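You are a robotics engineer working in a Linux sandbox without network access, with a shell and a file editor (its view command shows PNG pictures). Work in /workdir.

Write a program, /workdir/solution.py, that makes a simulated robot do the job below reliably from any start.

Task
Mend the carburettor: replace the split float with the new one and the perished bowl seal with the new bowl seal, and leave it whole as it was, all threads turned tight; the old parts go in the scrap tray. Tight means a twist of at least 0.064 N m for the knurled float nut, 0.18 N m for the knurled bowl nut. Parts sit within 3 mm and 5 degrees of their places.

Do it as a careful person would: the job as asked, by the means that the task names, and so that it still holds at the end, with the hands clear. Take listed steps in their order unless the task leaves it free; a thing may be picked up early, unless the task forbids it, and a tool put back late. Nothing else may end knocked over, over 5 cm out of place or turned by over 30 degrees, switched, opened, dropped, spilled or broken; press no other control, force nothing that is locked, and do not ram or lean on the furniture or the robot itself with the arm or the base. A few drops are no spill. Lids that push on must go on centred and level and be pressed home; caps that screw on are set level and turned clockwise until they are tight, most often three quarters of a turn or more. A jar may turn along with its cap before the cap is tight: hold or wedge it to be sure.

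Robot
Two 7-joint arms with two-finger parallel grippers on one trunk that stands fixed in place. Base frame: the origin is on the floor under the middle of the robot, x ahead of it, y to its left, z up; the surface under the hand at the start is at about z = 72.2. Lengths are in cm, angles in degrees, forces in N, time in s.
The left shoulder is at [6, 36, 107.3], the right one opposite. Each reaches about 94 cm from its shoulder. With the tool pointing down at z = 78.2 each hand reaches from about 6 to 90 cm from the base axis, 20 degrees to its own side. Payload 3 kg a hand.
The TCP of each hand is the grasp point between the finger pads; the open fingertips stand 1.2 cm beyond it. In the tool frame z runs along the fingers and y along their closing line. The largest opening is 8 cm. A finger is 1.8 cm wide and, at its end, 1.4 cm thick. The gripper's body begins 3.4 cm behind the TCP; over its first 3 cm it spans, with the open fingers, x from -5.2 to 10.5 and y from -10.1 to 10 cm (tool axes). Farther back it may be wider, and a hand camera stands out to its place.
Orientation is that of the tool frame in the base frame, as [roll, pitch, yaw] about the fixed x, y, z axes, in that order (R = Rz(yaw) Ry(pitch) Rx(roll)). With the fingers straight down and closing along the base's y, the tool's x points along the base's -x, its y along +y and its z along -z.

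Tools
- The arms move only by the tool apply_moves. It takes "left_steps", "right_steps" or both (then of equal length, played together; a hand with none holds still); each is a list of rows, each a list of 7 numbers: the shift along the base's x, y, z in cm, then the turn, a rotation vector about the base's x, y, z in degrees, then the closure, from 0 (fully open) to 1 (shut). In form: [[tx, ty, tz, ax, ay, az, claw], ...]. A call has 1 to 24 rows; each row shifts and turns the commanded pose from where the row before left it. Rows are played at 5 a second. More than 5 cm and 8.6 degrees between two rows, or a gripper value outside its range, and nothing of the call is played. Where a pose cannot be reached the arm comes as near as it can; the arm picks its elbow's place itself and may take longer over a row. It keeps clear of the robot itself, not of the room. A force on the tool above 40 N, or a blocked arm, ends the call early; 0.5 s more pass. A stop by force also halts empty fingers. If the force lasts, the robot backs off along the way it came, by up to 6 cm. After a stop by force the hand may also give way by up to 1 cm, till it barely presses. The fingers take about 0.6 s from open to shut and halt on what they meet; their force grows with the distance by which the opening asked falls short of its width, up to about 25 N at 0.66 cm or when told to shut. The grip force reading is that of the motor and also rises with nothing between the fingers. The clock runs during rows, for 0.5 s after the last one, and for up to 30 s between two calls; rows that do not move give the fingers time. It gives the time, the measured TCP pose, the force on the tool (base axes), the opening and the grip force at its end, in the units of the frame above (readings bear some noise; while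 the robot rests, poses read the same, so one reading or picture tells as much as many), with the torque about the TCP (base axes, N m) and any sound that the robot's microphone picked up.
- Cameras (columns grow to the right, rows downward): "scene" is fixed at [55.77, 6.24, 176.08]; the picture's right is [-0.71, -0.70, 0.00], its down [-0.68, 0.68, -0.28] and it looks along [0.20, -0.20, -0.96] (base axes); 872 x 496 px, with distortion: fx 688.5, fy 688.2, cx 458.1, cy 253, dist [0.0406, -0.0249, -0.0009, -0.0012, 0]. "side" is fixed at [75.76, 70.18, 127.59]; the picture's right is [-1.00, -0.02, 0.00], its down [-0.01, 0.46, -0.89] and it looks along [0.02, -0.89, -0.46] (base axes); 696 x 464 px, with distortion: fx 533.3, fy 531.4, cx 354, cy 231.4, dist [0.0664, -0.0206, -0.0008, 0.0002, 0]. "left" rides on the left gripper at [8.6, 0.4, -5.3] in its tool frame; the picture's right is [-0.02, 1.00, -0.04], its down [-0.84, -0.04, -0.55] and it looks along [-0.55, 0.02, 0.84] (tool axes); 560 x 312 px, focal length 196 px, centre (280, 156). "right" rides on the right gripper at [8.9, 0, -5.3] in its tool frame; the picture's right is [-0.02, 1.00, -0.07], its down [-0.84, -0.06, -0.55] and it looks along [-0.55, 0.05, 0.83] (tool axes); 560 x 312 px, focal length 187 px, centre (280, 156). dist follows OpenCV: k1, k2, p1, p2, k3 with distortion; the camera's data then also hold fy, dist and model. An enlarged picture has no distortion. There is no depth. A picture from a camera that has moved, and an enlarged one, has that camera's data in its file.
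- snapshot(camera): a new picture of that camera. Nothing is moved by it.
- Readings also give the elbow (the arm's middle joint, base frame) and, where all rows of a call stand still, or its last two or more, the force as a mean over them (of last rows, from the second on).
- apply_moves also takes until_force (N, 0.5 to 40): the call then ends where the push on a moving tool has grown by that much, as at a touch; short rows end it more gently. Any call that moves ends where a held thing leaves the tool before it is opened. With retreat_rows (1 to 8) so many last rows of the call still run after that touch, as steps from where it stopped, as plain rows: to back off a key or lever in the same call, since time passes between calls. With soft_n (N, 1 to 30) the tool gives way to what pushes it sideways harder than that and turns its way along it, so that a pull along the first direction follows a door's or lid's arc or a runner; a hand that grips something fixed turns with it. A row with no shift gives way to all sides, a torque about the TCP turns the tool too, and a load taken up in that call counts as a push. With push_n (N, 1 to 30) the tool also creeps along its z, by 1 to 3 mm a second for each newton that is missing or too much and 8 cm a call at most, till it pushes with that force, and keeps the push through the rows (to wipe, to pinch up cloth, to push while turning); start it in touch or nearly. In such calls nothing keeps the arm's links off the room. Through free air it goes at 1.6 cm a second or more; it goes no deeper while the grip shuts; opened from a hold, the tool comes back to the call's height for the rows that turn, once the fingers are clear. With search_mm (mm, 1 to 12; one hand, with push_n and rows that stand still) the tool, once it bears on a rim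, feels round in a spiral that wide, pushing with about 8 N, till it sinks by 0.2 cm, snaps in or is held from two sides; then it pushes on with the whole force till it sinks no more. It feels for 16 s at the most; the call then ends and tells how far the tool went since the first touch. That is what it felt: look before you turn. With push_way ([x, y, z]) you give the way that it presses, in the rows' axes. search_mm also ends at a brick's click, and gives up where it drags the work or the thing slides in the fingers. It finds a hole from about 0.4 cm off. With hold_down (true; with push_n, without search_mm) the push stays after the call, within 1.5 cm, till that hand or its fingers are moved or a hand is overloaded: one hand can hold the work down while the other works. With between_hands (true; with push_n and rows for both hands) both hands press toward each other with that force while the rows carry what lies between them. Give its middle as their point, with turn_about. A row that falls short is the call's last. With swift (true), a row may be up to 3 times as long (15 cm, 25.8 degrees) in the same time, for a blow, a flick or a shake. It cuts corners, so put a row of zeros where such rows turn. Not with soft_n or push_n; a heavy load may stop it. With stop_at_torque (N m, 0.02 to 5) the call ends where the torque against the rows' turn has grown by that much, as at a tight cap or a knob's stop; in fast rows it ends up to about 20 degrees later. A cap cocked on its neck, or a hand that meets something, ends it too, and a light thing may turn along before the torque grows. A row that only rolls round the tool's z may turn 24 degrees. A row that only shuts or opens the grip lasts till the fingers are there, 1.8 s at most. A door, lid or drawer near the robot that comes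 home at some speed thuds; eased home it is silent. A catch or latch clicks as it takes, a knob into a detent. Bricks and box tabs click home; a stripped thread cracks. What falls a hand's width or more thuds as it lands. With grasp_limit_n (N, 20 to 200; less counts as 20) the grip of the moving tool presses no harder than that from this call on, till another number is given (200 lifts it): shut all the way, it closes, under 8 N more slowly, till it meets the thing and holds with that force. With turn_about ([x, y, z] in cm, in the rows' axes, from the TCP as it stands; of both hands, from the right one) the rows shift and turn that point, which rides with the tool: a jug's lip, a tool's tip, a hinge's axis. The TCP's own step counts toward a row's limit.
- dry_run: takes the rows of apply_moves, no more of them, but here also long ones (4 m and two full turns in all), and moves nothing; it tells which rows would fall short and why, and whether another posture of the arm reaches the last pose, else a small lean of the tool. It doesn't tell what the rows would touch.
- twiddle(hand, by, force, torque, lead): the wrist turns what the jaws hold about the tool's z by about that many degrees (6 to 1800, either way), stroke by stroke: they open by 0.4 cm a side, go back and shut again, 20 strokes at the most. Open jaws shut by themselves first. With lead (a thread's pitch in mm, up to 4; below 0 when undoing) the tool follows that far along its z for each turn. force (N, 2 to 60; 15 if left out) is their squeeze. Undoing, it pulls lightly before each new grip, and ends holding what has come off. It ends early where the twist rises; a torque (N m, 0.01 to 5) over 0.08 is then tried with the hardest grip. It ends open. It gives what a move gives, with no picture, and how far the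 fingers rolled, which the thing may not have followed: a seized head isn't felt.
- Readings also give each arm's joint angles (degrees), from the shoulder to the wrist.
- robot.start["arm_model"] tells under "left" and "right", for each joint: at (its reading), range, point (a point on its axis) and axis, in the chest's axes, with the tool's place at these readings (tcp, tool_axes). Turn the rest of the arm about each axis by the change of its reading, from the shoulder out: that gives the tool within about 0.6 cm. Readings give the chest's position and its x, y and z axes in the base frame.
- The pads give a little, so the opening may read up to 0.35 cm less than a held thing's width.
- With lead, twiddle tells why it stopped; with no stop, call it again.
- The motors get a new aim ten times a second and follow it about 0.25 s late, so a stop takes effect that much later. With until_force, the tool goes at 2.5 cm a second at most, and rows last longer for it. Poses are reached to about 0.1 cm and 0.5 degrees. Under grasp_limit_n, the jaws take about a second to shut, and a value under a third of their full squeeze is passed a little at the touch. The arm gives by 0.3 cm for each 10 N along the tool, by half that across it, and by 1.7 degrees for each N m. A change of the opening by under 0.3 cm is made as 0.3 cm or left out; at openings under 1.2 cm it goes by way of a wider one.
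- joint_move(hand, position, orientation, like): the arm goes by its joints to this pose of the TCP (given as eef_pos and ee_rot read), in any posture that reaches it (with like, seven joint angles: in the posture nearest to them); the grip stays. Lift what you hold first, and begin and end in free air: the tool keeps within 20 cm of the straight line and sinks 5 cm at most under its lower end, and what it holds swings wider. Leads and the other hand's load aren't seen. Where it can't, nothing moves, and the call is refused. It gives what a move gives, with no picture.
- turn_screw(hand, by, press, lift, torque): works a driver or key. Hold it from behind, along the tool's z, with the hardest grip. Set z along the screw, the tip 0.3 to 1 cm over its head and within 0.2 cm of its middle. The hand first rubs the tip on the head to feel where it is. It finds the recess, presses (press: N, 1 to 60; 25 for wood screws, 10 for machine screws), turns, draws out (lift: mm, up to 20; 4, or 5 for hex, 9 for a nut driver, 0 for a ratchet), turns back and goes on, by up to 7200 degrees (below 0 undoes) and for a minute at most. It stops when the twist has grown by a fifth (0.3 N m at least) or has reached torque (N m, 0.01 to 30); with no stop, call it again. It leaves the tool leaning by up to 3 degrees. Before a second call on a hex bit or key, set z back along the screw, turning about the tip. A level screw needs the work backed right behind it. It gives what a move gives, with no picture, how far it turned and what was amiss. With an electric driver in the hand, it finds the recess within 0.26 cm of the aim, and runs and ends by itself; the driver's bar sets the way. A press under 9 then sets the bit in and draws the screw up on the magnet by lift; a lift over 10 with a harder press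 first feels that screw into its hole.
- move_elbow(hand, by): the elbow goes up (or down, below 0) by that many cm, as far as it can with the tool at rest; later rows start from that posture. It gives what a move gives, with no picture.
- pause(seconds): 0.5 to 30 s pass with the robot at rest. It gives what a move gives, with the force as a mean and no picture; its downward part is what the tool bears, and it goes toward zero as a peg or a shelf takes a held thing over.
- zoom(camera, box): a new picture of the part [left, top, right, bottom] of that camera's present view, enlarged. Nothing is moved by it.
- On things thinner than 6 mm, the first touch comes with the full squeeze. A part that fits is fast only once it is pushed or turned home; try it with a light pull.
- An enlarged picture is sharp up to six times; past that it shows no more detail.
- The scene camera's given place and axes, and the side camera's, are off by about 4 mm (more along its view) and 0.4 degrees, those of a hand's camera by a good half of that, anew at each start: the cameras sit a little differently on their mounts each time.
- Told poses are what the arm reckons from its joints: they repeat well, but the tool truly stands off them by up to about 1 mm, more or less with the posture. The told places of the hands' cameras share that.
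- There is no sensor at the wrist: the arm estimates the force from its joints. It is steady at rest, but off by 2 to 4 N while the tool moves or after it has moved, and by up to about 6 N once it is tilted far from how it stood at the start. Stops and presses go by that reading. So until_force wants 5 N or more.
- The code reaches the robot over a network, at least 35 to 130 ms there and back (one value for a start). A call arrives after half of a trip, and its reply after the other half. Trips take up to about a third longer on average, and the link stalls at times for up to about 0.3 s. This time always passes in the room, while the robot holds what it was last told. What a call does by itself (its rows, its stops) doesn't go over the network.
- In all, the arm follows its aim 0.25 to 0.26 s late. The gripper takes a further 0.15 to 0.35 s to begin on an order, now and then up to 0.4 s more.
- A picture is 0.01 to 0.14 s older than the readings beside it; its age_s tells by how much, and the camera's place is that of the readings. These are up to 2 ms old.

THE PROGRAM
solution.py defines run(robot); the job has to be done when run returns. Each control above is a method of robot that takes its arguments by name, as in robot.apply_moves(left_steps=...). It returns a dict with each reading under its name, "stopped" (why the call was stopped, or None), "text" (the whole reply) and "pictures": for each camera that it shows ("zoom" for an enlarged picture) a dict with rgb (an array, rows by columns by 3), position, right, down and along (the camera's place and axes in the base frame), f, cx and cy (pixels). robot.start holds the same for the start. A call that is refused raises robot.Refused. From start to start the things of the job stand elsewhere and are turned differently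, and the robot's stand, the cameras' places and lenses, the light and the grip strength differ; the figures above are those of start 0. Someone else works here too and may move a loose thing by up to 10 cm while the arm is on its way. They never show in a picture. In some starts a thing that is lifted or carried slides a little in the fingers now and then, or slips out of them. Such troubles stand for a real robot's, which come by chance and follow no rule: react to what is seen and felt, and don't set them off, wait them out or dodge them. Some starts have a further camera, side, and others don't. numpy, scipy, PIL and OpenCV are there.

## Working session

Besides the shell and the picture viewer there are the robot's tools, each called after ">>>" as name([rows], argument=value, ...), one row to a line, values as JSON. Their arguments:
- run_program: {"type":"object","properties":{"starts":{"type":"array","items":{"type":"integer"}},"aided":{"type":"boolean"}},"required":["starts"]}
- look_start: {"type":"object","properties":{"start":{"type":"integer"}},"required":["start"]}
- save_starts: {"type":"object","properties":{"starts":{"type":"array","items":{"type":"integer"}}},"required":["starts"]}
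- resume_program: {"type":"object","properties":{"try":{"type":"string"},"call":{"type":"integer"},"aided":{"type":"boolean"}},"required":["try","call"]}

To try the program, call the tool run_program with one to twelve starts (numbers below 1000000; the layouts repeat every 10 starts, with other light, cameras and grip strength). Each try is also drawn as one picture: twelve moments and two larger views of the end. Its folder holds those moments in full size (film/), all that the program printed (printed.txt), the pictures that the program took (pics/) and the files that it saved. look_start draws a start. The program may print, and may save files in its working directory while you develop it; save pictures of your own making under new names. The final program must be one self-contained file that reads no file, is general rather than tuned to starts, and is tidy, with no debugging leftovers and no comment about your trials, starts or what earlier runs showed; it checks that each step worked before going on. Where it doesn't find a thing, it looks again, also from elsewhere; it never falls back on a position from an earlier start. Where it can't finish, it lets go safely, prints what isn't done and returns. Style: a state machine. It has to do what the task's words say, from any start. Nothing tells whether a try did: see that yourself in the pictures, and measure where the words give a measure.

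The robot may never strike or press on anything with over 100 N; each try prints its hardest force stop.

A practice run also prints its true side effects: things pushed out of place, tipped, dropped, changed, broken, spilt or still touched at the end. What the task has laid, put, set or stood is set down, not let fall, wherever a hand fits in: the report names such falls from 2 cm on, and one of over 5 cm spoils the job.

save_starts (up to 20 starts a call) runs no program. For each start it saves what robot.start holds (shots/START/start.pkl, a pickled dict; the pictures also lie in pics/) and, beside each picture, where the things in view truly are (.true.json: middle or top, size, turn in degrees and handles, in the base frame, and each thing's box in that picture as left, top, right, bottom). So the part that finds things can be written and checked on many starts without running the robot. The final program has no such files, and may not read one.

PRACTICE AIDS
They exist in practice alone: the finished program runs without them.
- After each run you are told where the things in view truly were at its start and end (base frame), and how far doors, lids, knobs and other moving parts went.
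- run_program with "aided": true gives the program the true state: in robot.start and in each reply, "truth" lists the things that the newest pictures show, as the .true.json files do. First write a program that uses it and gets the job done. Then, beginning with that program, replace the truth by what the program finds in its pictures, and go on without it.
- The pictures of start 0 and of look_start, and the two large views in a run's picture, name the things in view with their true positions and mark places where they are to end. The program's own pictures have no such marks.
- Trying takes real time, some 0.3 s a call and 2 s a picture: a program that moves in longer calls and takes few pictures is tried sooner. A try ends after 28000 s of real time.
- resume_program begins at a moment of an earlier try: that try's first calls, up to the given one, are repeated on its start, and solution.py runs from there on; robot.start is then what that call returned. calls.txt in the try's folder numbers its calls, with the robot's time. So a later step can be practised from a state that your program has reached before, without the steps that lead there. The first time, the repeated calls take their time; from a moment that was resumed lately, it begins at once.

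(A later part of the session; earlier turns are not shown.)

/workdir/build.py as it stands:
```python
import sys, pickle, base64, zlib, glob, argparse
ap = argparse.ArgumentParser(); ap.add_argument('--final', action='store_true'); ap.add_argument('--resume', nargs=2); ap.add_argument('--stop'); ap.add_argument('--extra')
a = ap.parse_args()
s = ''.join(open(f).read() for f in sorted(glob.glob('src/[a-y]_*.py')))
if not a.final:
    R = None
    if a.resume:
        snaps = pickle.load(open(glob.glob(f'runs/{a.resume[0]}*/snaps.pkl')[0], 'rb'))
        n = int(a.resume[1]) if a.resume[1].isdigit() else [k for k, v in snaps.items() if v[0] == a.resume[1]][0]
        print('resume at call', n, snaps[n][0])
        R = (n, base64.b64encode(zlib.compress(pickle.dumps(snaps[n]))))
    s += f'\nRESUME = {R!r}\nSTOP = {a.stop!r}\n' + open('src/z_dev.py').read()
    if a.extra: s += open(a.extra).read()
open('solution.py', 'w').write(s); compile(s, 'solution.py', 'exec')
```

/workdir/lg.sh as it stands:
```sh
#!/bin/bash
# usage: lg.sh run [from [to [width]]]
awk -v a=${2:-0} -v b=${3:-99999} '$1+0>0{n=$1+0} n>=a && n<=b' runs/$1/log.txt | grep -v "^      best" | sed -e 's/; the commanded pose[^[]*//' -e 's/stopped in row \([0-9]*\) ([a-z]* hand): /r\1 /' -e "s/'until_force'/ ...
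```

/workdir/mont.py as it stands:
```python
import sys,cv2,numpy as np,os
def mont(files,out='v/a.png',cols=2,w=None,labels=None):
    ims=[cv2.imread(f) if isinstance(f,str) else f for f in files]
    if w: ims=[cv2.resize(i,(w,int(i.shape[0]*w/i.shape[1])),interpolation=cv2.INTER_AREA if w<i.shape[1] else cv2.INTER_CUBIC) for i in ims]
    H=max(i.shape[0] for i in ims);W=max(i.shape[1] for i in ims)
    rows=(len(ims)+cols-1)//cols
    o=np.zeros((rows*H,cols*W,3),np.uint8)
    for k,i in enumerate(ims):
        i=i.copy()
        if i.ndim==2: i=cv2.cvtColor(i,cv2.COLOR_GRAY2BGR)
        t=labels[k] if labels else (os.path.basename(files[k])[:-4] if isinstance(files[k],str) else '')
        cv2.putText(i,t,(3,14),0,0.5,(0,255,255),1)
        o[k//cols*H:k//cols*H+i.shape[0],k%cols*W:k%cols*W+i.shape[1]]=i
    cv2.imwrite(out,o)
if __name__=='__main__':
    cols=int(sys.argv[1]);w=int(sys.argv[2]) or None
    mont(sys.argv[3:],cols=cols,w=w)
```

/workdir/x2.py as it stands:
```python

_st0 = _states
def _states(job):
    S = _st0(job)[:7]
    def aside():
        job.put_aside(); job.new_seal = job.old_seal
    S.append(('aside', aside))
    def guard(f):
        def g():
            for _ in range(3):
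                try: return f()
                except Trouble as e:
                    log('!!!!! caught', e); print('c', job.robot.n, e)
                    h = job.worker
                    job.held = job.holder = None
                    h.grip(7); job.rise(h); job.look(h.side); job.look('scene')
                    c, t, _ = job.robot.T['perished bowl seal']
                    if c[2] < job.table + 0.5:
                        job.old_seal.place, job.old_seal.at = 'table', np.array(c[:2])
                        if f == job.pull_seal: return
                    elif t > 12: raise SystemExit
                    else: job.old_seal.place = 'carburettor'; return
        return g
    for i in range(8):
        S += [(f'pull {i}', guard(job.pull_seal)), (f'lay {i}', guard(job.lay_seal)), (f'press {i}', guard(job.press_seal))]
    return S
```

>>> resume_program(try="030_start1", call=216, aided=true)

```text
start 1: the program ran to its end; ended at 451 s after 20 calls; force stops 0; side effects: none; picture: runs/037_start1/film.png
truly, at the start (base frame, cm): new bowl seal middle [79.2, -23.8, 71.6], turned -63.0 degrees; new float middle [70.2, -28.8, 72.2], turned -82.0 degrees; float bowl middle [74.6, -3.4, 80.2], turned -95.0 degrees; knurled bowl nut middle [74.6, -3.4, 83.5], turned -95.0 degrees; perished bowl seal middle [74.6, -3.4, 78.0], turned -95.0 degrees; carb scrap top [84.7, 21.8, 71.8], turned -111.0 degrees; scrap tray middle [84.7, 21.8, 72.5], turned -111.0 degrees; leaflet middle [100.5, -18.2, 84.2], turned -84.0 degrees
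truly, at the end (base frame, cm): new bowl seal middle [79.2, -23.8, 71.6], turned -63.0 degrees; new float middle [70.2, -28.8, 72.2], turned -82.0 degrees; float bowl middle [66.6, -43.4, 73.5], turned -127.0 degrees; fibre washer middle [78.5, -34.5, 71.6], turned -118.0 degrees; knurled float nut middle [64.0, 10.5, 71.9], turned 158.0 degrees; knurled bowl nut middle [66.7, -19.1, 72.2], turned -152.0 degrees; split float middle [82.5, 19.1, 72.6], turned 86.0 degrees; perished bowl seal middle [60.9, -12.4, 71.6], turned -53.0 degrees; carb scrap top [84.8, 21.8, 71.8], turned -111.0 degrees; leaflet middle [100.5, -18.2, 84.2], turned -84.0 degrees
real 62
```

```bash
cd /workdir && ./lg.sh 037_start1 221 | sed  -e 's/before<<module><_run_code//';  python3 mont.py 2 600 runs/037_start1/pics/*zoom.png
```

```text
221 414.9 move<pull_seal R n2 d[-0.01,0.06,-3.71] o6.2  p [74.79,-3.68,85.02] a [124.0,-40.2,-0.2] F [-1.7,1.9,0.3] w 6.15 g 0.1  
222 420.3 feel<lower<pull_seal R n24 d[-0.04,0.03,-6.99] o6.2 {uf: 5.0} p [74.76,-3.72,78.13] a [124.0,-40.1,-0.2] F [-2.0,2.2,0.7] w 6.15 g 0.1  
223 422.3 grip<hold<pull_seal R n1 d[0.0,0.0,0.0] o0.0  p [74.76,-3.73,78.14] a [124.0,-40.1,-0.2] F [-2.6,1.2,3.4] w 5.4 g 37.4   [OS [74.6,-3.4,78.0] t0 y-96.0]
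224 426.4 feel<pull_seal R n14 d[0.01,-0.03,4.16] o0.0 {uf: 30} p [74.7,-3.67,82.26] a [124.0,-40.1,-0.2] F [-2.0,1.7,-0.4] w 5.37 g 37.7   [OS [74.5,-3.4,82.2] t0 y-96.0]
225 429.6 move<pull_seal R n13 d[-0.09,-0.18,-0.34] o0.0  p [74.67,-3.78,81.91] a [95.5,28.1,0.3] F [-1.0,1.0,-0.9] w 5.37 g 37.7   [OS [74.7,-3.6,82.2] t68 y-151.0]
      REL [-0.29,-0.05,-0.17] tilt 68 w 5.37 dz 0.29
226 431.3 move<pull_seal R n3 d[0.06,-0.87,-0.03] o0.0  p [74.66,-4.61,81.86] a [95.3,44.1,-0.2] F [0.0,0.6,0.1] w 2.43 g 17.5   [OS [74.6,-4.4,81.5] t84 y-169.0]
      REL [0.1,0.04,0.41] tilt 84 w 2.43 dz -0.36
227 432.6 grip<pull_seal R n1 d[0.0,0.0,0.0] o0.0  p [74.65,-4.62,81.85] a [95.3,44.1,-0.1] F [0.1,0.8,0.0] w 2.4 g 37.6  
      REL [0.08,0.03,0.41] tilt 84 w 2.4 dz -0.35
228 snapshot look<look_closer<pull_seal {'camera': 'right'} 
229 zoom look_closer<pull_seal<<module> {'camera': 'right','box': [114,145,412,312]} 
230 434.1 move<rise<pull_seal R n3 d[-0.02,0.02,7.12] o0.0  p [74.59,-4.66,88.92] a [95.3,44.1,-0.1] F [-0.7,0.6,-0.6] w 2.4 g 37.6   [OS [74.6,-4.5,88.6] t84 y-168.0]
      REL [0.11,-0.02,0.34] tilt 84 w 2.4 dz -0.32
231 439.0 move<hover<pull_seal R n21 d[-13.97,-7.86,0.03] o0.0  p [60.52,-12.42,88.91] a [173.3,-39.7,0.0] F [-0.9,1.0,-0.8] w 2.4 g 37.5   [OS [60.8,-12.4,88.7] t0 y-52.0]
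232 440.9 move<pull_seal R n7 d[0.06,-0.04,-12.48] o0.0  p [60.62,-12.41,76.45] a [173.5,-40.2,0.3] F [-0.5,1.7,0.2] w 2.4 g 38.0   [OS [60.9,-12.4,76.2] t1 y-52.0]
233 446.3 feel<lower<pull_seal R n24 d[0.01,-0.04,-3.52] o0.0 {uf: 5.0} p [60.61,-12.4,72.96] a [173.4,-40.2,0.2] F [-0.5,2.5,3.2] w 2.4 g 37.6   [OS [60.9,-12.4,72.7] t1 y-52.0]
234 447.6 feel<lower<pull_seal R n6 d[0.0,-0.01,-0.88] o0.0 {uf: 5.0} p [60.59,-12.4,72.96] a [173.5,-40.2,0.3] F [0.3,2.0,0.9] w 2.4 g 38.2 r3 TOUCH
235 449.0 grip<release<pull_seal R n1 d[0.0,0.0,0.0] o6.7  p [60.59,-12.43,72.97] a [173.5,-40.2,0.3] F [0.1,2.2,0.8] w 6.72 g 0.1   [OS [60.9,-12.4,71.6] t0 y-53.0]
236 450.9 move<rise<pull_seal R n7 d[0.0,-0.02,15.8] o6.7  p [60.58,-12.41,88.7] a [173.5,-40.1,0.3] F [0.1,0.4,0.4] w 6.72 g 0.0  
```

```bash
cd /workdir && wc -l src/*.py build.py x1.py x2.py 2>/dev/null; cat src/a_head.py; cat src/c_hand.py
```

```text
   85 src/a_head.py
  144 src/b_vision.py
  141 src/c_hand.py
  589 src/d_job.py
   30 src/e_main.py
   97 src/z_dev.py
   14 build.py
   28 x1.py
   26 x2.py
 1154 total
"""Mend the carburettor: strip it, scrap the split float and the perished seal, and build it up with the new ones.

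The cameras find the things; the carburettor's axis, its size and all heights are then taken by touch.
Lengths are in cm, angles in degrees, forces in N and torques in N m.
"""
from dataclasses import dataclass

import cv2
import numpy as np
from scipy.spatial.transform import Rotation

UP = np.array([0.0, 0.0, 1.0])

# The gripper, from its TCP.
TIP = 1.22
PALM = 3.4
FULL_OPENING = 8.0

# The carburettor at its nominal size; heights are over the table.
ROUGH_TABLE = 72.2
ROUGH_SIZE = 1.05
SIZES = (0.93, 0.99, 1.05, 1.11, 1.17)
SPIGOT_TOP = 7.15
STUD_TOP = 11.85
PLATE_TOP = 0.5
PLATE_SCREWS = np.array([[3.36, 4.79], [-3.36, 4.79], [-3.36, -4.79], [3.36, -4.79]])
PLATE_RADIUS = 7.0
THREAD_TURNS = 7.0


@dataclass(eq=False)
class Part:
    """A round part. seat is the height of its underside when it is fitted, rims the radii seen on its top."""
    name: str
    colour: str
    radius: float
    height: float
    seat: float
    rims: tuple
    pitch: float = 0.0
    place: str = "carburettor"
    at: np.ndarray = None

    def resize(self, factor):
        self.radius *= factor
        self.height *= factor
        self.seat *= factor
        self.pitch *= factor
        self.rims = tuple(rim * factor for rim in self.rims)

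    @property
    def top(self):
        return self.seat + self.height

    @property
    def is_ring(self):
        return self.height < 0.2 * self.radius


class Trouble(Exception):
    """A step did not work."""


def point(xy, z):
    return np.array([xy[0], xy[1], z], float)


def direction(angle):
    return np.array([np.cos(np.radians(angle)), np.sin(np.radians(angle))])


def bearing(vector):
    return np.degrees(np.arctan2(vector[1], vector[0]))


def turned(vectors, angle):
    """Level vectors, turned about the vertical."""
    return np.asarray(vectors, float) @ np.array([direction(angle), direction(angle + 90)])


def distance(a, b):
    """Level distance between points."""
    return np.linalg.norm(np.asarray(a)[..., :2] - np.asarray(b)[..., :2], axis=-1)


# ---------------------------------------------------------------- moving

FINGERS_DOWN = Rotation.from_matrix(np.diag([-1.0, 1.0, -1.0]))


def attitude(yaw, tilt=0.0, lean=0.0):
    """The tool's turn. Its camera looks toward yaw; a tilt below 0 raises the camera, a lean raises one finger."""
    return Rotation.from_euler("ZYX", [yaw, -tilt, lean], degrees=True) * FINGERS_DOWN


class Hand:
    """One arm with its gripper. Its twist is its yaw against the arm's own bearing, which the last joint limits."""

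    TWISTS = (-100, 192)
    STROKE = 288

    def __init__(self, robot, side):
        self.robot, self.side = robot, side
        self.sign = 1 if side == "right" else -1
        self.shoulder = np.array([6.0, -36.0 * self.sign, 107.3])
        self.sight_error = np.zeros(2)
        self.parked = False
        self.read(robot.start)
        self.aim = self.pos.copy()
        self.opening = self.width

    def read(self, reply):
        self.pos = np.array(reply[self.side + "_eef_pos"], float)
        self.rot = Rotation.from_euler("xyz", reply[self.side + "_ee_rot"], degrees=True)
        self.force = np.array(reply[self.side + "_ft_force"], float)
        self.width = reply[self.side + "_width"]
        self.stopped = reply.get("stopped") or ""
        joints = reply[self.side + "_joint angles"]
        rough = self.yaw_for(self.pos, -joints[6] - joints[4] * np.cos(np.radians(joints[5])))
        yaw, pitch, lean = (self.rot * FINGERS_DOWN.inv()).as_euler("ZYX", degrees=True)
        self.angles = np.array([yaw + 360 * round((rough - yaw) / 360), -pitch, lean])

    @property
    def yaw(self):
        return self.angles[0]

    def yaw_for(self, xy, twist):
        return bearing(xy[:2] - self.shoulder[:2]) + self.sign * twist

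    def twist_for(self, xy, yaw, near):
        return (self.sign * (yaw - self.yaw_for(xy, 0)) - near + 180) % 360 + near - 180

    def reach(self, z, tilt):
        """How far from the shoulder the TCP gets with ease at that height, the fingers tilted outward."""
        cos, sin = direction(abs(tilt))
        return np.sqrt(70.3 ** 2 - (z + 20.7 * cos - 8.8 * sin - self.shoulder[2]) ** 2) + 8.8 * cos + 20.7 * sin

    def tilt_for(self, spot):
        """The least tilt with which the spot is reached, or None."""
        return next((-tilt for tilt in (0, 8, 14, 20, 26, 32, 38)
                     if distance(spot, self.shoulder) <= self.reach(spot[2], tilt)), None)

    def play(self, rows, **options):
        """Plays rows of shift and turn; true if they were stopped."""
        claw = 1 - np.clip(self.opening / FULL_OPENING, 0, 1)
        rows = np.array([[*row, claw] for row in rows], float)
        self.parked = False
        for first in range(0, len(rows), 24):
            chunk = rows[first:first + 24]
            self.read(self.robot.apply_moves(**{self.side + "_steps": chunk.tolist()}, **options))
            self.aim = self.aim + chunk[:, :3].sum(0)
            if self.stopped or "push_n" in options:
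                self.aim = self.pos.copy()
            elif np.linalg.norm(self.aim - self.pos) < 0.2:
                self.aim = (self.aim + self.pos) / 2
            if "left the tool" in self.stopped:
                raise Trouble("the part left the fingers")
            if self.stopped:
                return True
        return False

    def travel(self, goal, angles=None, step=3.0, **options):
        angles = self.angles if angles is None else np.array(angles, float)
        shift = np.asarray(goal, float) - self.aim
        count = int(max(np.linalg.norm(shift) / step, np.abs(angles - self.angles).sum() / 8)) + 1
        turns = [attitude(*each) for each in np.linspace(self.angles, angles, count + 1)]
        return self.play([[*shift / count, *(after * before.inv()).as_rotvec(degrees=True)]
                          for before, after in zip(turns, turns[1:])], **options)

    def move(self, goal, angles=None, opening=None, step=3.0, within=0.4):
        """Goes through free air to a pose, and corrects till it is that near."""
        angles = self.angles if angles is None else angles
        self.opening = self.opening if opening is None else opening
        for _ in range(4):
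            if self.travel(goal, angles, step):
                raise Trouble(f"the {self.side} hand was stopped: {self.stopped}")
            miss = np.linalg.norm(self.pos - goal)
            if miss <= within and np.abs(self.angles - angles).max() < 2:
                return
            if miss > 0.2:
                self.aim = self.pos.copy()
        if miss > 0.4 or np.abs(self.angles - angles).max() > 2:
            raise Trouble(f"the {self.side} hand does not reach {np.round(goal, 1)}")

    def feel(self, goal, force=5.0, step=0.15):
        """Goes toward a point till it touches something; true if it did."""
        return self.travel(goal, step=step, until_force=force)

    def lower(self, xy, z, beyond=0.0, step=0.15):
        """Feels its way down to z and so far beyond; true if it touched. A touch above z has to repeat to count."""
        last = np.inf
        while self.feel(point(xy, z - beyond), step=step):
            if self.pos[2] < z + 0.15 or last - self.pos[2] < 0.1:
                return True
            last, step = self.pos[2], min(step, 0.15)
        return False

    def grip(self, opening=0.0):
        self.opening = opening
        self.play([[0] * 6])
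        return self.width

    def roll(self, clockwise, rise=0.0, **options):
        """Turns the upright tool about its own axis."""
        count = int(np.ceil(abs(clockwise) / 24))
        if self.play([[0, 0, rise / count, 0, 0, -clockwise / count]] * count, **options):
            raise Trouble(f"the {self.side} hand was stopped: {self.stopped}")

    def swivel(self, goal, yaw, within=0.1):
        """Turns the upright tool to a yaw, the quick way, and settles on a point."""
        if abs(self.yaw - yaw) > 16:
            self.roll(self.yaw - yaw)
        self.move(goal, (yaw, 0, 0), within=within)

    def stroke_yaws(self, xy):
        """The least and the greatest yaw of a full stroke of the wrist."""
        middle = self.yaw_for(xy, np.mean(self.TWISTS))
        return middle - self.STROKE / 2, middle + self.STROKE / 2

    def tighten(self, by, pitch, torque):
        """Turns a nut on by at most so many degrees; true if the twist rose to the torque."""
        self.read(self.robot.twiddle(hand=self.side, by=by, force=60, lead=10 * pitch, torque=torque))
        self.aim, self.opening = self.pos.copy(), self.width
        return "rose to the torque" in self.stopped
```

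```bash
cd /workdir && cat src/b_vision.py
```

```text
# ---------------------------------------------------------------- seeing

class View:
    """A picture with its camera's data."""

    def __init__(self, picture):
        self.rgb = np.asarray(picture["rgb"], np.float32)
        self.origin = np.array(picture["position"], float)
        self.axes = np.array([picture["right"], picture["down"], picture["along"]], float)
        self.focal = np.array([picture["f"], picture.get("fy", picture["f"])], float)
        self.centre = np.array([picture["cx"], picture["cy"]], float)
        self.dist = np.zeros(5) if picture.get("dist") is None else picture["dist"]
        self.size = np.array(self.rgb.shape[1::-1])

    def project(self, points):
        local = (np.asarray(points, float) - self.origin) @ self.axes.T
        depth = np.maximum(local[..., 2], 0.1)
        x, y = local[..., 0] / depth, local[..., 1] / depth
        k1, k2, p1, p2, k3 = self.dist
        r2 = np.minimum(x * x + y * y, 1.5)
        gain = 1 + r2 * (k1 + r2 * (k2 + r2 * k3))
        bent = [x * gain + 2 * p1 * x * y + p2 * (r2 + 2 * x * x), y * gain + p1 * (r2 + 2 * y * y) + 2 * p2 * x * y]
        return np.stack(bent, -1) * self.focal + self.centre

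    def pixels_per_cm(self, spot):
        return self.focal[0] / max((spot - self.origin) @ self.axes[2], 1.0)

    def box_around(self, spot, half):
        """The part of the picture, in its own proportions, that shows so many cm above and below a spot."""
        span = self.size * np.clip(2 * half * self.pixels_per_cm(spot) / self.size[1], 1 / 6, 1)
        corner = np.clip(self.project(spot) - span / 2, 0, self.size - span)
        return [int(value) for value in (*corner, *(corner + span))]


class Plan:
    """A view redrawn as a square map of a level plane."""

    def __init__(self, view, middle, half, step):
        self.step = step
        ticks = np.arange(-round(half / step), round(half / step) + 1) * step
        self.xy = np.stack(np.meshgrid(middle[0] + ticks, middle[1] + ticks), -1)
        pixels = view.project(np.dstack([self.xy, np.full(self.xy.shape[:2], middle[2])])) - 0.5
        self.seen = np.all((pixels >= 0) & (pixels <= view.size - 1), -1)
        smooth = cv2.GaussianBlur(view.rgb, (0, 0), max(0.5, 0.4 * step * view.pixels_per_cm(middle)))
        rgb = cv2.remap(smooth, pixels.astype(np.float32), None, cv2.INTER_LINEAR, borderMode=cv2.BORDER_REPLICATE)
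        self.log = np.log(rgb + 12)
        whole = np.log(view.rgb[::4, ::4] + 12)
        self.red, self.blue = (self.log[..., i] - self.log[..., 1] - np.median(whole[..., i] - whole[..., 1])
                               for i in (0, 2))
        self.light = self.log.mean(-1)
        gx, gy = (cv2.Sobel(self.log, cv2.CV_32F, dx, 1 - dx, scale=1 / 8) for dx in (1, 0))
        xx, yy, xy = (gx * gx).mean(-1), (gy * gy).mean(-1), (gx * gy).mean(-1)
        self.edge = np.sqrt(xx + yy)
        weight = 1 / (xx + yy + max(0.02, 2.5 * np.median(self.edge)) ** 2)
        self.grain = ((xx - yy) * weight, 2 * xy * weight)

    def tint(self, colour):
        """How surely, from 0 to 1, each cell has that colour."""
        margin = {"green": lambda: np.minimum(-self.red - 0.12, 0.05 - self.blue),
                  "red": lambda: np.minimum(self.red - 0.15, self.red + 0.9 * self.blue),
                  "brass": lambda: np.minimum(self.red - self.blue - 0.12, 0.05 - self.blue - 0.5 * abs(self.red)),
                  "grey": lambda: 0.27 - np.hypot(self.red, self.blue)}[colour]()
        return np.clip(margin / 0.12, 0, 1).astype(np.float32) * self.seen

    def _polar(self, radius):
        count = int(radius / self.step) + 3
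        x, y = np.meshgrid(*[np.arange(-count, count + 1) * self.step] * 2)
        return np.hypot(x, y), np.arctan2(y, x)

    def circles(self, radius):
        """How well, up to 1, a circle of that radius round each cell follows edges."""
        r, angle = self._polar(radius)
        band = np.exp(-0.5 * ((r - radius) / (0.6 * self.step)) ** 2)
        return sum(cv2.filter2D(grain * self.seen, -1, band * wave(2 * angle) / band.sum(), borderType=cv2.BORDER_CONSTANT)
                   for grain, wave in zip(self.grain, (np.cos, np.sin)))

    def mean_around(self, values, inner, outer):
        r, _ = self._polar(outer)
        band = ((r >= inner) & (r <= outer)).astype(np.float32)
        return cv2.filter2D(values, -1, band / band.sum())

    def at(self, values, xy):
        cell = np.clip(np.round((xy - self.xy[0, 0]) / self.step).astype(int), 0, len(self.xy) - 1)
        return values[cell[..., 1], cell[..., 0]]

    def best(self, scores):
        cell = np.unravel_index(np.argmax(scores), scores.shape)
        return float(scores[cell]), self.xy[cell].copy()

    def peaks(self, scores, count):
        for _ in range(count):
            score, xy = self.best(scores)
            yield score, xy
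            scores = scores * (distance(self.xy, xy) > 4)


def match_part(view, part, around, floor, half, step, size=1.0):
    """A plan of the surroundings, and how much each of its cells looks like the middle of the part lying on floor."""
    plan = Plan(view, point(around, floor + part.height * size), half + part.radius * size, step)
    rims = [rim * size for rim in part.rims]
    outline = np.average([plan.circles(rim) for rim in rims], 0, np.sqrt(rims))
    colour = plan.mean_around(plan.tint(part.colour), rims[-1], rims[0])
    return plan, outline * np.clip(colour / 0.6, 0, 1) * (distance(plan.xy, around) <= half)


def match_carburettor(view, bowl, nut, around, half, step, sizes):
    """A plan of the surroundings, and how much each of its cells looks like a grey bowl under a brass nut."""
    lower, upper = (Plan(view, point(around, ROUGH_TABLE + z * ROUGH_SIZE), half + 4, step)
                    for z in (bowl.top - 0.2, nut.top - 0.4))
    shape = np.max([lower.circles(bowl.rims[0] * size) + upper.circles(nut.rims[0] * size) for size in sizes], 0) / 2
    brass = upper.mean_around(upper.tint("brass"), 0.6 * nut.radius, 1.2 * nut.radius)
    wanted = within_reach(lower.xy, 83) & (distance(lower.xy, around) <= half)
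    return lower, shape * np.clip(brass / 0.3, 0, 1) * wanted


def match_plate(view, axis, table, size):
    """The score and the bearing of the carburettor's front, the side toward the robot, from its plate's screws."""
    plan = Plan(view, point(axis, table + PLATE_TOP * size), 9 * size, 0.1)
    spots = plan.mean_around(plan.light, 0, 0.3 * size) - plan.mean_around(plan.light, 0.5 * size, 0.8 * size)
    spots = cv2.GaussianBlur(cv2.dilate(np.clip(spots, 0, 0.5), np.ones((5, 5))), (0, 0), 1.5)
    shifts = np.stack(np.meshgrid(*[np.arange(-1.2, 1.3, 0.2)] * 2), -1).reshape(-1, 1, 2)
    return max((2 * plan.at(spots, axis + shifts + turned(PLATE_SCREWS * size, angle)).mean(1).max(), angle)
               for angle in np.arange(90, 270, 2.0))


def match_tray(view, around, table, half):
    """The middle of the red tray, the bearing of its long side and its two lengths, or None."""
    plan = Plan(view, point(around, table + 2), half, 0.25)
    mask = cv2.morphologyEx((plan.tint("red") > 0.9).astype(np.uint8), cv2.MORPH_OPEN, np.ones((3, 3)))
    outlines = cv2.findContours(mask, cv2.RETR_EXTERNAL, cv2.CHAIN_APPROX_SIMPLE)[0]
    for outline in sorted(outlines, key=cv2.contourArea, reverse=True):
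        middle, sides, angle = cv2.minAreaRect(outline)
        length, width = max(sides) * plan.step, min(sides) * plan.step
        middle = plan.xy[0, 0] + np.array(middle) * plan.step
        filled = cv2.contourArea(outline) > 0.6 * sides[0] * sides[1]
        if 13 < length < 23 and 8 < width < 16 and filled and within_reach(middle, 97):
            return middle, angle + 90 * (sides[0] < sides[1]), length, width
    return None


def within_reach(xy, limit):
    return np.minimum(distance(xy, (6, 36)), distance(xy, (6, -36))) <= limit
```

```bash
cd /workdir && sed -n 1,310p src/d_job.py
```

```text
# ---------------------------------------------------------------- the bench: what lies where, and moving it about

class Bench:
    SURE = 0.45

    def __init__(self, robot):
        self.robot = robot
        self.hands = [Hand(robot, "left"), Hand(robot, "right")]
        self.bowl_nut = Part("bowl nut", "brass", 1.18, 1.5, 10.88, (1.15, 0.85), pitch=0.1)
        self.washer = Part("fibre washer", "red", 0.82, 0.4, 10.45, (0.82, 0.4))
        self.bowl = Part("float bowl", "grey", 2.54, 3.9, 6.55, (2.45, 0.36))
        self.float_nut = Part("float nut", "brass", 0.93, 1.0, 8.8, (0.9, 0.5), pitch=0.14)
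        self.old_float = Part("split float", "brass", 1.93, 1.5, 7.17, (1.93, 0.55))
        self.old_seal = Part("perished bowl seal", "grey", 2.66, 0.38, 6.2, (2.66, 2.22))
        self.new_float = Part("new float", "grey", 1.93, 1.5, 7.17, (1.93, 0.55), place="table")
        self.new_seal = Part("new bowl seal", "green", 2.66, 0.38, 6.2, (2.66, 2.22), place="table")
        self.parts = [self.bowl_nut, self.washer, self.bowl, self.float_nut,
                      self.old_float, self.old_seal, self.new_float, self.new_seal]
        self.worker = self.axis = self.front = self.tray = self.room = None
        self.table, self.size = ROUGH_TABLE, 1.0
        self.height = self.bowl_nut.top * max(SIZES) + 1.5
        self.held = self.holder = None

    # ---- looking

    def look(self, camera):
        return View(self.robot.snapshot(camera=camera)["pictures"][camera])

    def look_closer(self, camera, spot, half, view=None):
        box = (view or self.look(camera)).box_around(spot, half)
        return View(self.robot.zoom(camera=camera, box=box)["pictures"]["zoom"])

    def unclaimed(self, xy, part):
        """Where neither the carburettor nor another part is known to be."""
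        free = distance(xy, self.axis) > 3 * self.size
        for other in self.parts:
            if other is not part and other.place in ("table", "tray") and other.at is not None:
                free &= distance(xy, other.at) > other.radius + 1
        return free

    def spot_part(self, hand, part):
        """Looks for the part from over its last known place; true if it is there or near by, and notes where."""
        wide = self.look(hand.side)
        error = turned(hand.sight_error, hand.yaw)

        def examine(xy):
            close = self.look_closer(hand.side, point(xy, self.table + part.height), part.radius + 4, wide)
            plan, scores = match_part(close, part, xy, self.table, 2.5, 0.07)
            return plan.best(scores * self.unclaimed(plan.xy, part))

        score, xy = examine(part.at + error)
        if score < self.SURE:
            plan, scores = match_part(wide, part, part.at, self.table, 14, 0.12)
            score, xy = max((examine(xy) for _, xy in plan.peaks(scores * self.unclaimed(plan.xy, part), 2)),
                            key=lambda found: found[0])
        if score >= self.SURE:
            part.at = xy - error
        return score >= self.SURE

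    def guess_places(self, part):
        """The likeliest places of a part, as the scene camera sees the table with both arms away."""
        self.park_all()
        wide = self.look("scene")
        found = []
        for side in (-28, 0, 28):
            middle = self.axis + direction(self.front + 90) * side
            view = self.look_closer("scene", point(middle, self.table), 23, wide)
            plan, scores = match_part(view, part, middle, self.table, 28, 0.1)
            found += plan.peaks(scores * self.unclaimed(plan.xy, part) * within_reach(plan.xy, 86), 3)
        places = []
        for score, xy in sorted(found, key=lambda item: -item[0]):
            if score > 0.2 and all(distance(xy, other) > 4 for other in places):
                places.append(xy)
        return places[:3]

    def search(self, part):
        """Finds a part that is not where it was thought to be: by the scene camera, then all round the carburettor."""
        around = [self.axis + 13 * direction(self.front + angle) for angle in (0, 70, -70, 140, -140)]
        for xy in self.guess_places(part) + around:
            hand = self.nearest_hand(xy)
            if hand.tilt_for(point(xy, self.table + TIP)) is not None:
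                part.at = xy
                self.hover(hand, xy, self.stance(hand, part, xy)[1])
                if self.spot_part(hand, part):
                    part.place = "table"
                    return True
        part.at = None
        return False

    # ---- planning

    def nearest_hand(self, xy):
        return min(self.hands, key=lambda hand: distance(xy, hand.shoulder))

    def hang(self, part):
        """How far under the TCP the underside of a held part is, gripped so that the palm clears the stud."""
        under_palm = STUD_TOP * self.size + 0.25 - PALM - part.seat
        if part.is_ring or part is self.washer:
            return TIP
        return max(TIP + 0.15, TIP + part.height - 1.9, under_palm)

    @staticmethod
    def grip_offset(part, yaw):
        """Where the TCP stands from the middle of a part: a ring is taken by its wall."""
        return direction(yaw + 90) * (np.mean(part.rims) if part.is_ring else 0.0)

    @staticmethod
    def grip_width(part):
        return part.rims[0] - part.rims[1] if part.is_ring else 2 * part.radius - 0.1

    def clearance(self, part, xy, yaw):
        """The least gap between the open hand, down at a part, and the other things."""
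        tcp = xy + self.grip_offset(part, yaw)
        fingers = ((0, 0), (0.9, self.grip_width(part) / 2 + 2.4))
        body = [((0, 0), (3.4, 10.1)), ((-2.6, 0), (7.9, 3.0))]
        things = [(self.axis, 5.5 * self.size, [fingers]), (self.axis, 3.6 * self.size, body)]
        things += [(other.at, other.radius, [fingers] + body * (other is self.bowl)) for other in self.parts
                   if other is not part and other.place == "table" and other.at is not None]
        return min(np.linalg.norm(np.maximum(np.abs(turned(at - tcp, -yaw) - middle) - half, 0)) - radius
                   for at, radius, boxes in things for middle, half in boxes)

    def stance(self, hand, part, xy, crosswise=False):
        """The gap left and the angles with which the hand best takes a part there, or sets it down."""
        choices = []
        for twist in range(-10 if crosswise else -90, 181, 10):
            yaw = hand.yaw_for(xy, twist)
            tilt = hand.tilt_for(point(xy + self.grip_offset(part, yaw), self.table + TIP))
            if tilt == 0 or (tilt is not None and twist >= 160 and not crosswise):
                gap = min(self.clearance(part, xy, yaw - hand.sign * turn) for turn in (0, 90)[:1 + crosswise])
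                choices.append((min(gap, 2.5) + 0.1 * tilt - 0.002 * abs(twist), gap, (yaw, tilt, 0)))
        return max(choices)[1:] if choices else (-np.inf, None)

    def free_spot(self, part, *hands):
        """A clear spot on the table, well in from its edge, that the hands reach."""
        plan, gap = self.room
        xy = plan.xy
        gap = np.minimum(gap, distance(xy, self.axis) - 10 * self.size)
        gap = np.minimum(gap, distance(xy, self.tray[0]) - self.tray[2] / 2)
        for other in self.parts:
            if other is not part and other.place == "table" and other.at is not None:
                tall = self.bowl in (part, other)
                gap = np.minimum(gap, distance(xy, other.at) - (8 if tall else other.radius + 1))
        toward_edge = (xy - self.axis) @ direction(self.front)
        scores = np.minimum(gap, 7) - 0.04 * distance(xy, self.axis) - 0.12 * np.maximum(toward_edge - 4, 0)
        for hand in hands:
            spare = hand.reach(self.table + TIP, 0) - distance(xy, hand.shoulder)
            scores = np.where(spare > 1, scores - 0.1 * np.maximum(5 - spare, 0), -np.inf)
        score, spot = plan.best(np.where((gap > 3.5) & (toward_edge < 13), scores, -np.inf))
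        if not np.isfinite(score):
            raise Trouble(f"there is no room on the table for the {part.name}")
        return spot

    # ---- carrying

    def cruise(self):
        """The height at which the TCP and what it holds clear everything."""
        return self.table + self.height + 2 + (self.hang(self.held) + 1.5 if self.held else 2.5)

    def rise(self, hand):
        if hand.pos[2] < self.cruise() - 0.5:
            hand.move(point(hand.pos, self.cruise()), step=2.5)

    def park(self, hand):
        if not hand.parked:
            self.rise(hand)
            rest = np.array([40, -42 * hand.sign, 105.0])
            hand.move(rest, (hand.yaw_for(rest, 0), 0, 0), step=4.5)
            hand.parked = True

    def park_all(self):
        for hand in self.hands:
            self.park(hand)

    def hover(self, hand, xy, angles, opening=None):
        """Brings one hand over a place, the other out of the way."""
        self.park(self.hands[hand is self.hands[0]])
        self.rise(hand)
        hand.move(point(xy, self.cruise()), angles, opening)

    def hold(self, hand, part, width=None):
        """Shuts the fingers on a part and checks by their opening that it is that part."""
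        if abs(hand.grip() - (width or self.grip_width(part))) > 0.25:
            raise Trouble(f"the fingers shut to {hand.width} cm instead of on the {part.name}")
        self.held, self.holder, part.place = part, hand, "hand"

    def release(self, place, at=None, opening=None):
        hand, part = self.holder, self.held
        self.held = self.holder = None
        part.place, part.at = place, at
        hand.grip(opening or self.grip_width(part) + 0.9)

    def pick(self, hand, part, exactly=False):
        """Takes a part off the table; false if it has turned out to lie elsewhere.

        A first squeeze across the final grip sets it exactly on the tool's axis.
        """
        crosswise = exactly and not part.is_ring
        yaw, tilt, _ = self.stance(hand, part, part.at, crosswise)[1]
        first = yaw - 90 * hand.sign * crosswise
        opening = min(self.grip_width(part) + 2, FULL_OPENING)
        expected = part.at
        self.hover(hand, expected + self.grip_offset(part, yaw), (first, tilt, 0), opening)
        if not self.spot_part(hand, part):
            part.at = None
        if part.at is None or distance(part.at, expected) > 1:
            return False
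        xy, z = part.at + self.grip_offset(part, yaw), self.table + self.hang(part) + 0.006 * abs(tilt)
        hand.move(point(xy, self.table + part.height + TIP + 1.2), (first, tilt, 0), step=2, within=0.15)
        thin = part.height < 0.7
        if hand.lower(xy, z, 0.6 * thin, step=0.25) and hand.pos[2] > z + 0.25:
            raise Trouble(f"the fingers met something on their way to the {part.name}")
        if crosswise:
            z = hand.pos[2] if thin else z
            hand.grip()
            across = direction(hand.yaw + 90)
            xy = xy + across * ((hand.pos[:2] - xy) @ across)
            hand.grip(opening)
            hand.move(point(xy, z + 0.3), (yaw, 0, 0), within=0.06)
            hand.lower(xy, z, 0.6 * thin)
        self.hold(hand, part)
        self.rise(hand)
        return True

    def set_down(self, xy, angles, floor):
        """Lowers the held part till it rests on the floor with its middle at xy, and gives where that is."""
        hand, part = self.holder, self.held
        offset = self.grip_offset(part, angles[0])
        z = floor + self.hang(part) + part.radius * np.sin(np.radians(abs(angles[1]))) * 0.6
        self.hover(hand, xy + offset, angles)
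        hand.move(point(xy + offset, z + 2.8), step=2)
        if not hand.lower(xy + offset, z, 1.5, step=0.2) or hand.pos[2] > z + 2.2:
            raise Trouble(f"the {part.name} found nothing to rest on")
        return hand.pos[:2] - offset

    def put_aside(self, *hands):
        """Sets the held part down where its holder and these hands reach it, and sees where the camera puts it."""
        hand, part = self.holder, self.held
        spot = self.free_spot(part, hand, *hands)
        angles = self.stance(hand, part, spot)[1]
        if abs(hand.angles[1]) > 4:
            angles = (hand.yaw_for(spot, 170), hand.angles[1], 0)
        spot = self.set_down(spot, angles, self.table)
        self.release("table", spot)
        self.rise(hand)
        if not self.spot_part(hand, part):
            part.at = None
        elif hand is self.worker and angles[1] == 0 and distance(part.at, spot) < 0.8 and part.height < 2:
            hand.sight_error += 0.6 * turned(part.at - spot, -hand.yaw)

    def fetch(self, hand, part, exactly=False):
        """Gets a part into that hand. One that lies out of its easy reach is first moved to a better spot."""
        for _ in range(8):
            if self.held is part:
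                if self.holder is hand:
                    return
                self.put_aside(hand)
            elif part.at is None:
                if not self.search(part):
                    break
            else:
                gap, angles = self.stance(hand, part, part.at, exactly and not part.is_ring)
                carrier = self.nearest_hand(part.at)
                if gap > 0.8 and angles[1] == 0:
                    self.pick(hand, part, exactly)
                elif self.stance(carrier, part, part.at)[1] is None:
                    raise Trouble(f"the {part.name} lies out of reach")
                elif self.pick(carrier, part):
                    self.put_aside(hand)
        raise Trouble(f"the {part.name} was not found")


# ---------------------------------------------------------------- the steps of the job

class Repair(Bench):

    def survey(self):
        """Finds the carburettor, the tray, the new parts and the free table in the scene camera's view."""
        self.park_all()
        wide = self.look("scene")
        plan, scores = match_carburettor(wide, self.bowl, self.bowl_nut, (70, 0), 45, 0.2, SIZES)
        found = []
        for _, xy in plan.peaks(scores, 3):
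            close = self.look_closer("scene", point(xy, self.table + 5), 11, wide)
            near, likeness = match_carburettor(close, self.bowl, self.bowl_nut, xy, 2, 0.15, SIZES)
            score, xy = near.best(likeness)
            plate, front = max(match_plate(close, xy, self.table, size) for size in SIZES)
            found.append((score + plate, xy, front))
        score, self.axis, self.front = max(found, key=lambda item: item[0])
        self.tray = match_tray(wide, self.axis, self.table, 60)
        if score < 0.9 or self.tray is None:
            raise Trouble("the carburettor or the scrap tray is not in sight")
        self.worker = self.nearest_hand(self.axis)
        for part in (self.new_float, self.new_seal):
            maps = [match_part(wide, part, self.axis, self.table, 45, 0.15, size) for size in SIZES[1:-1]]
            score, xy = max((plan.best(scores * self.unclaimed(plan.xy, part) * within_reach(plan.xy, 88))
                             for plan, scores in maps), key=lambda item: item[0])
            part.at = xy if score > 0.6 else None
        self.map_room(wide)

    def map_room(self, view):
        """Notes for each spot round the carburettor how far it is from any edge or thing that will stay."""
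        plan = Plan(view, point(self.axis, self.table), 50, 0.5)
        bare = (plan.edge < max(0.06, 4 * np.median(plan.edge[plan.seen]))) & plan.seen
        for part in (self.new_float, self.new_seal):
            if part.at is not None:
                bare |= distance(plan.xy, part.at) < part.radius + 2.5
        bare |= distance(plan.xy, self.axis) < 11
        gap = cv2.distanceTransform(bare.astype(np.uint8), cv2.DIST_L2, 5) * plan.step
        regions = cv2.connectedComponents((gap > 2).astype(np.uint8))[1]
        self.room = plan, gap * (regions == plan.at(regions, self.axis))
```

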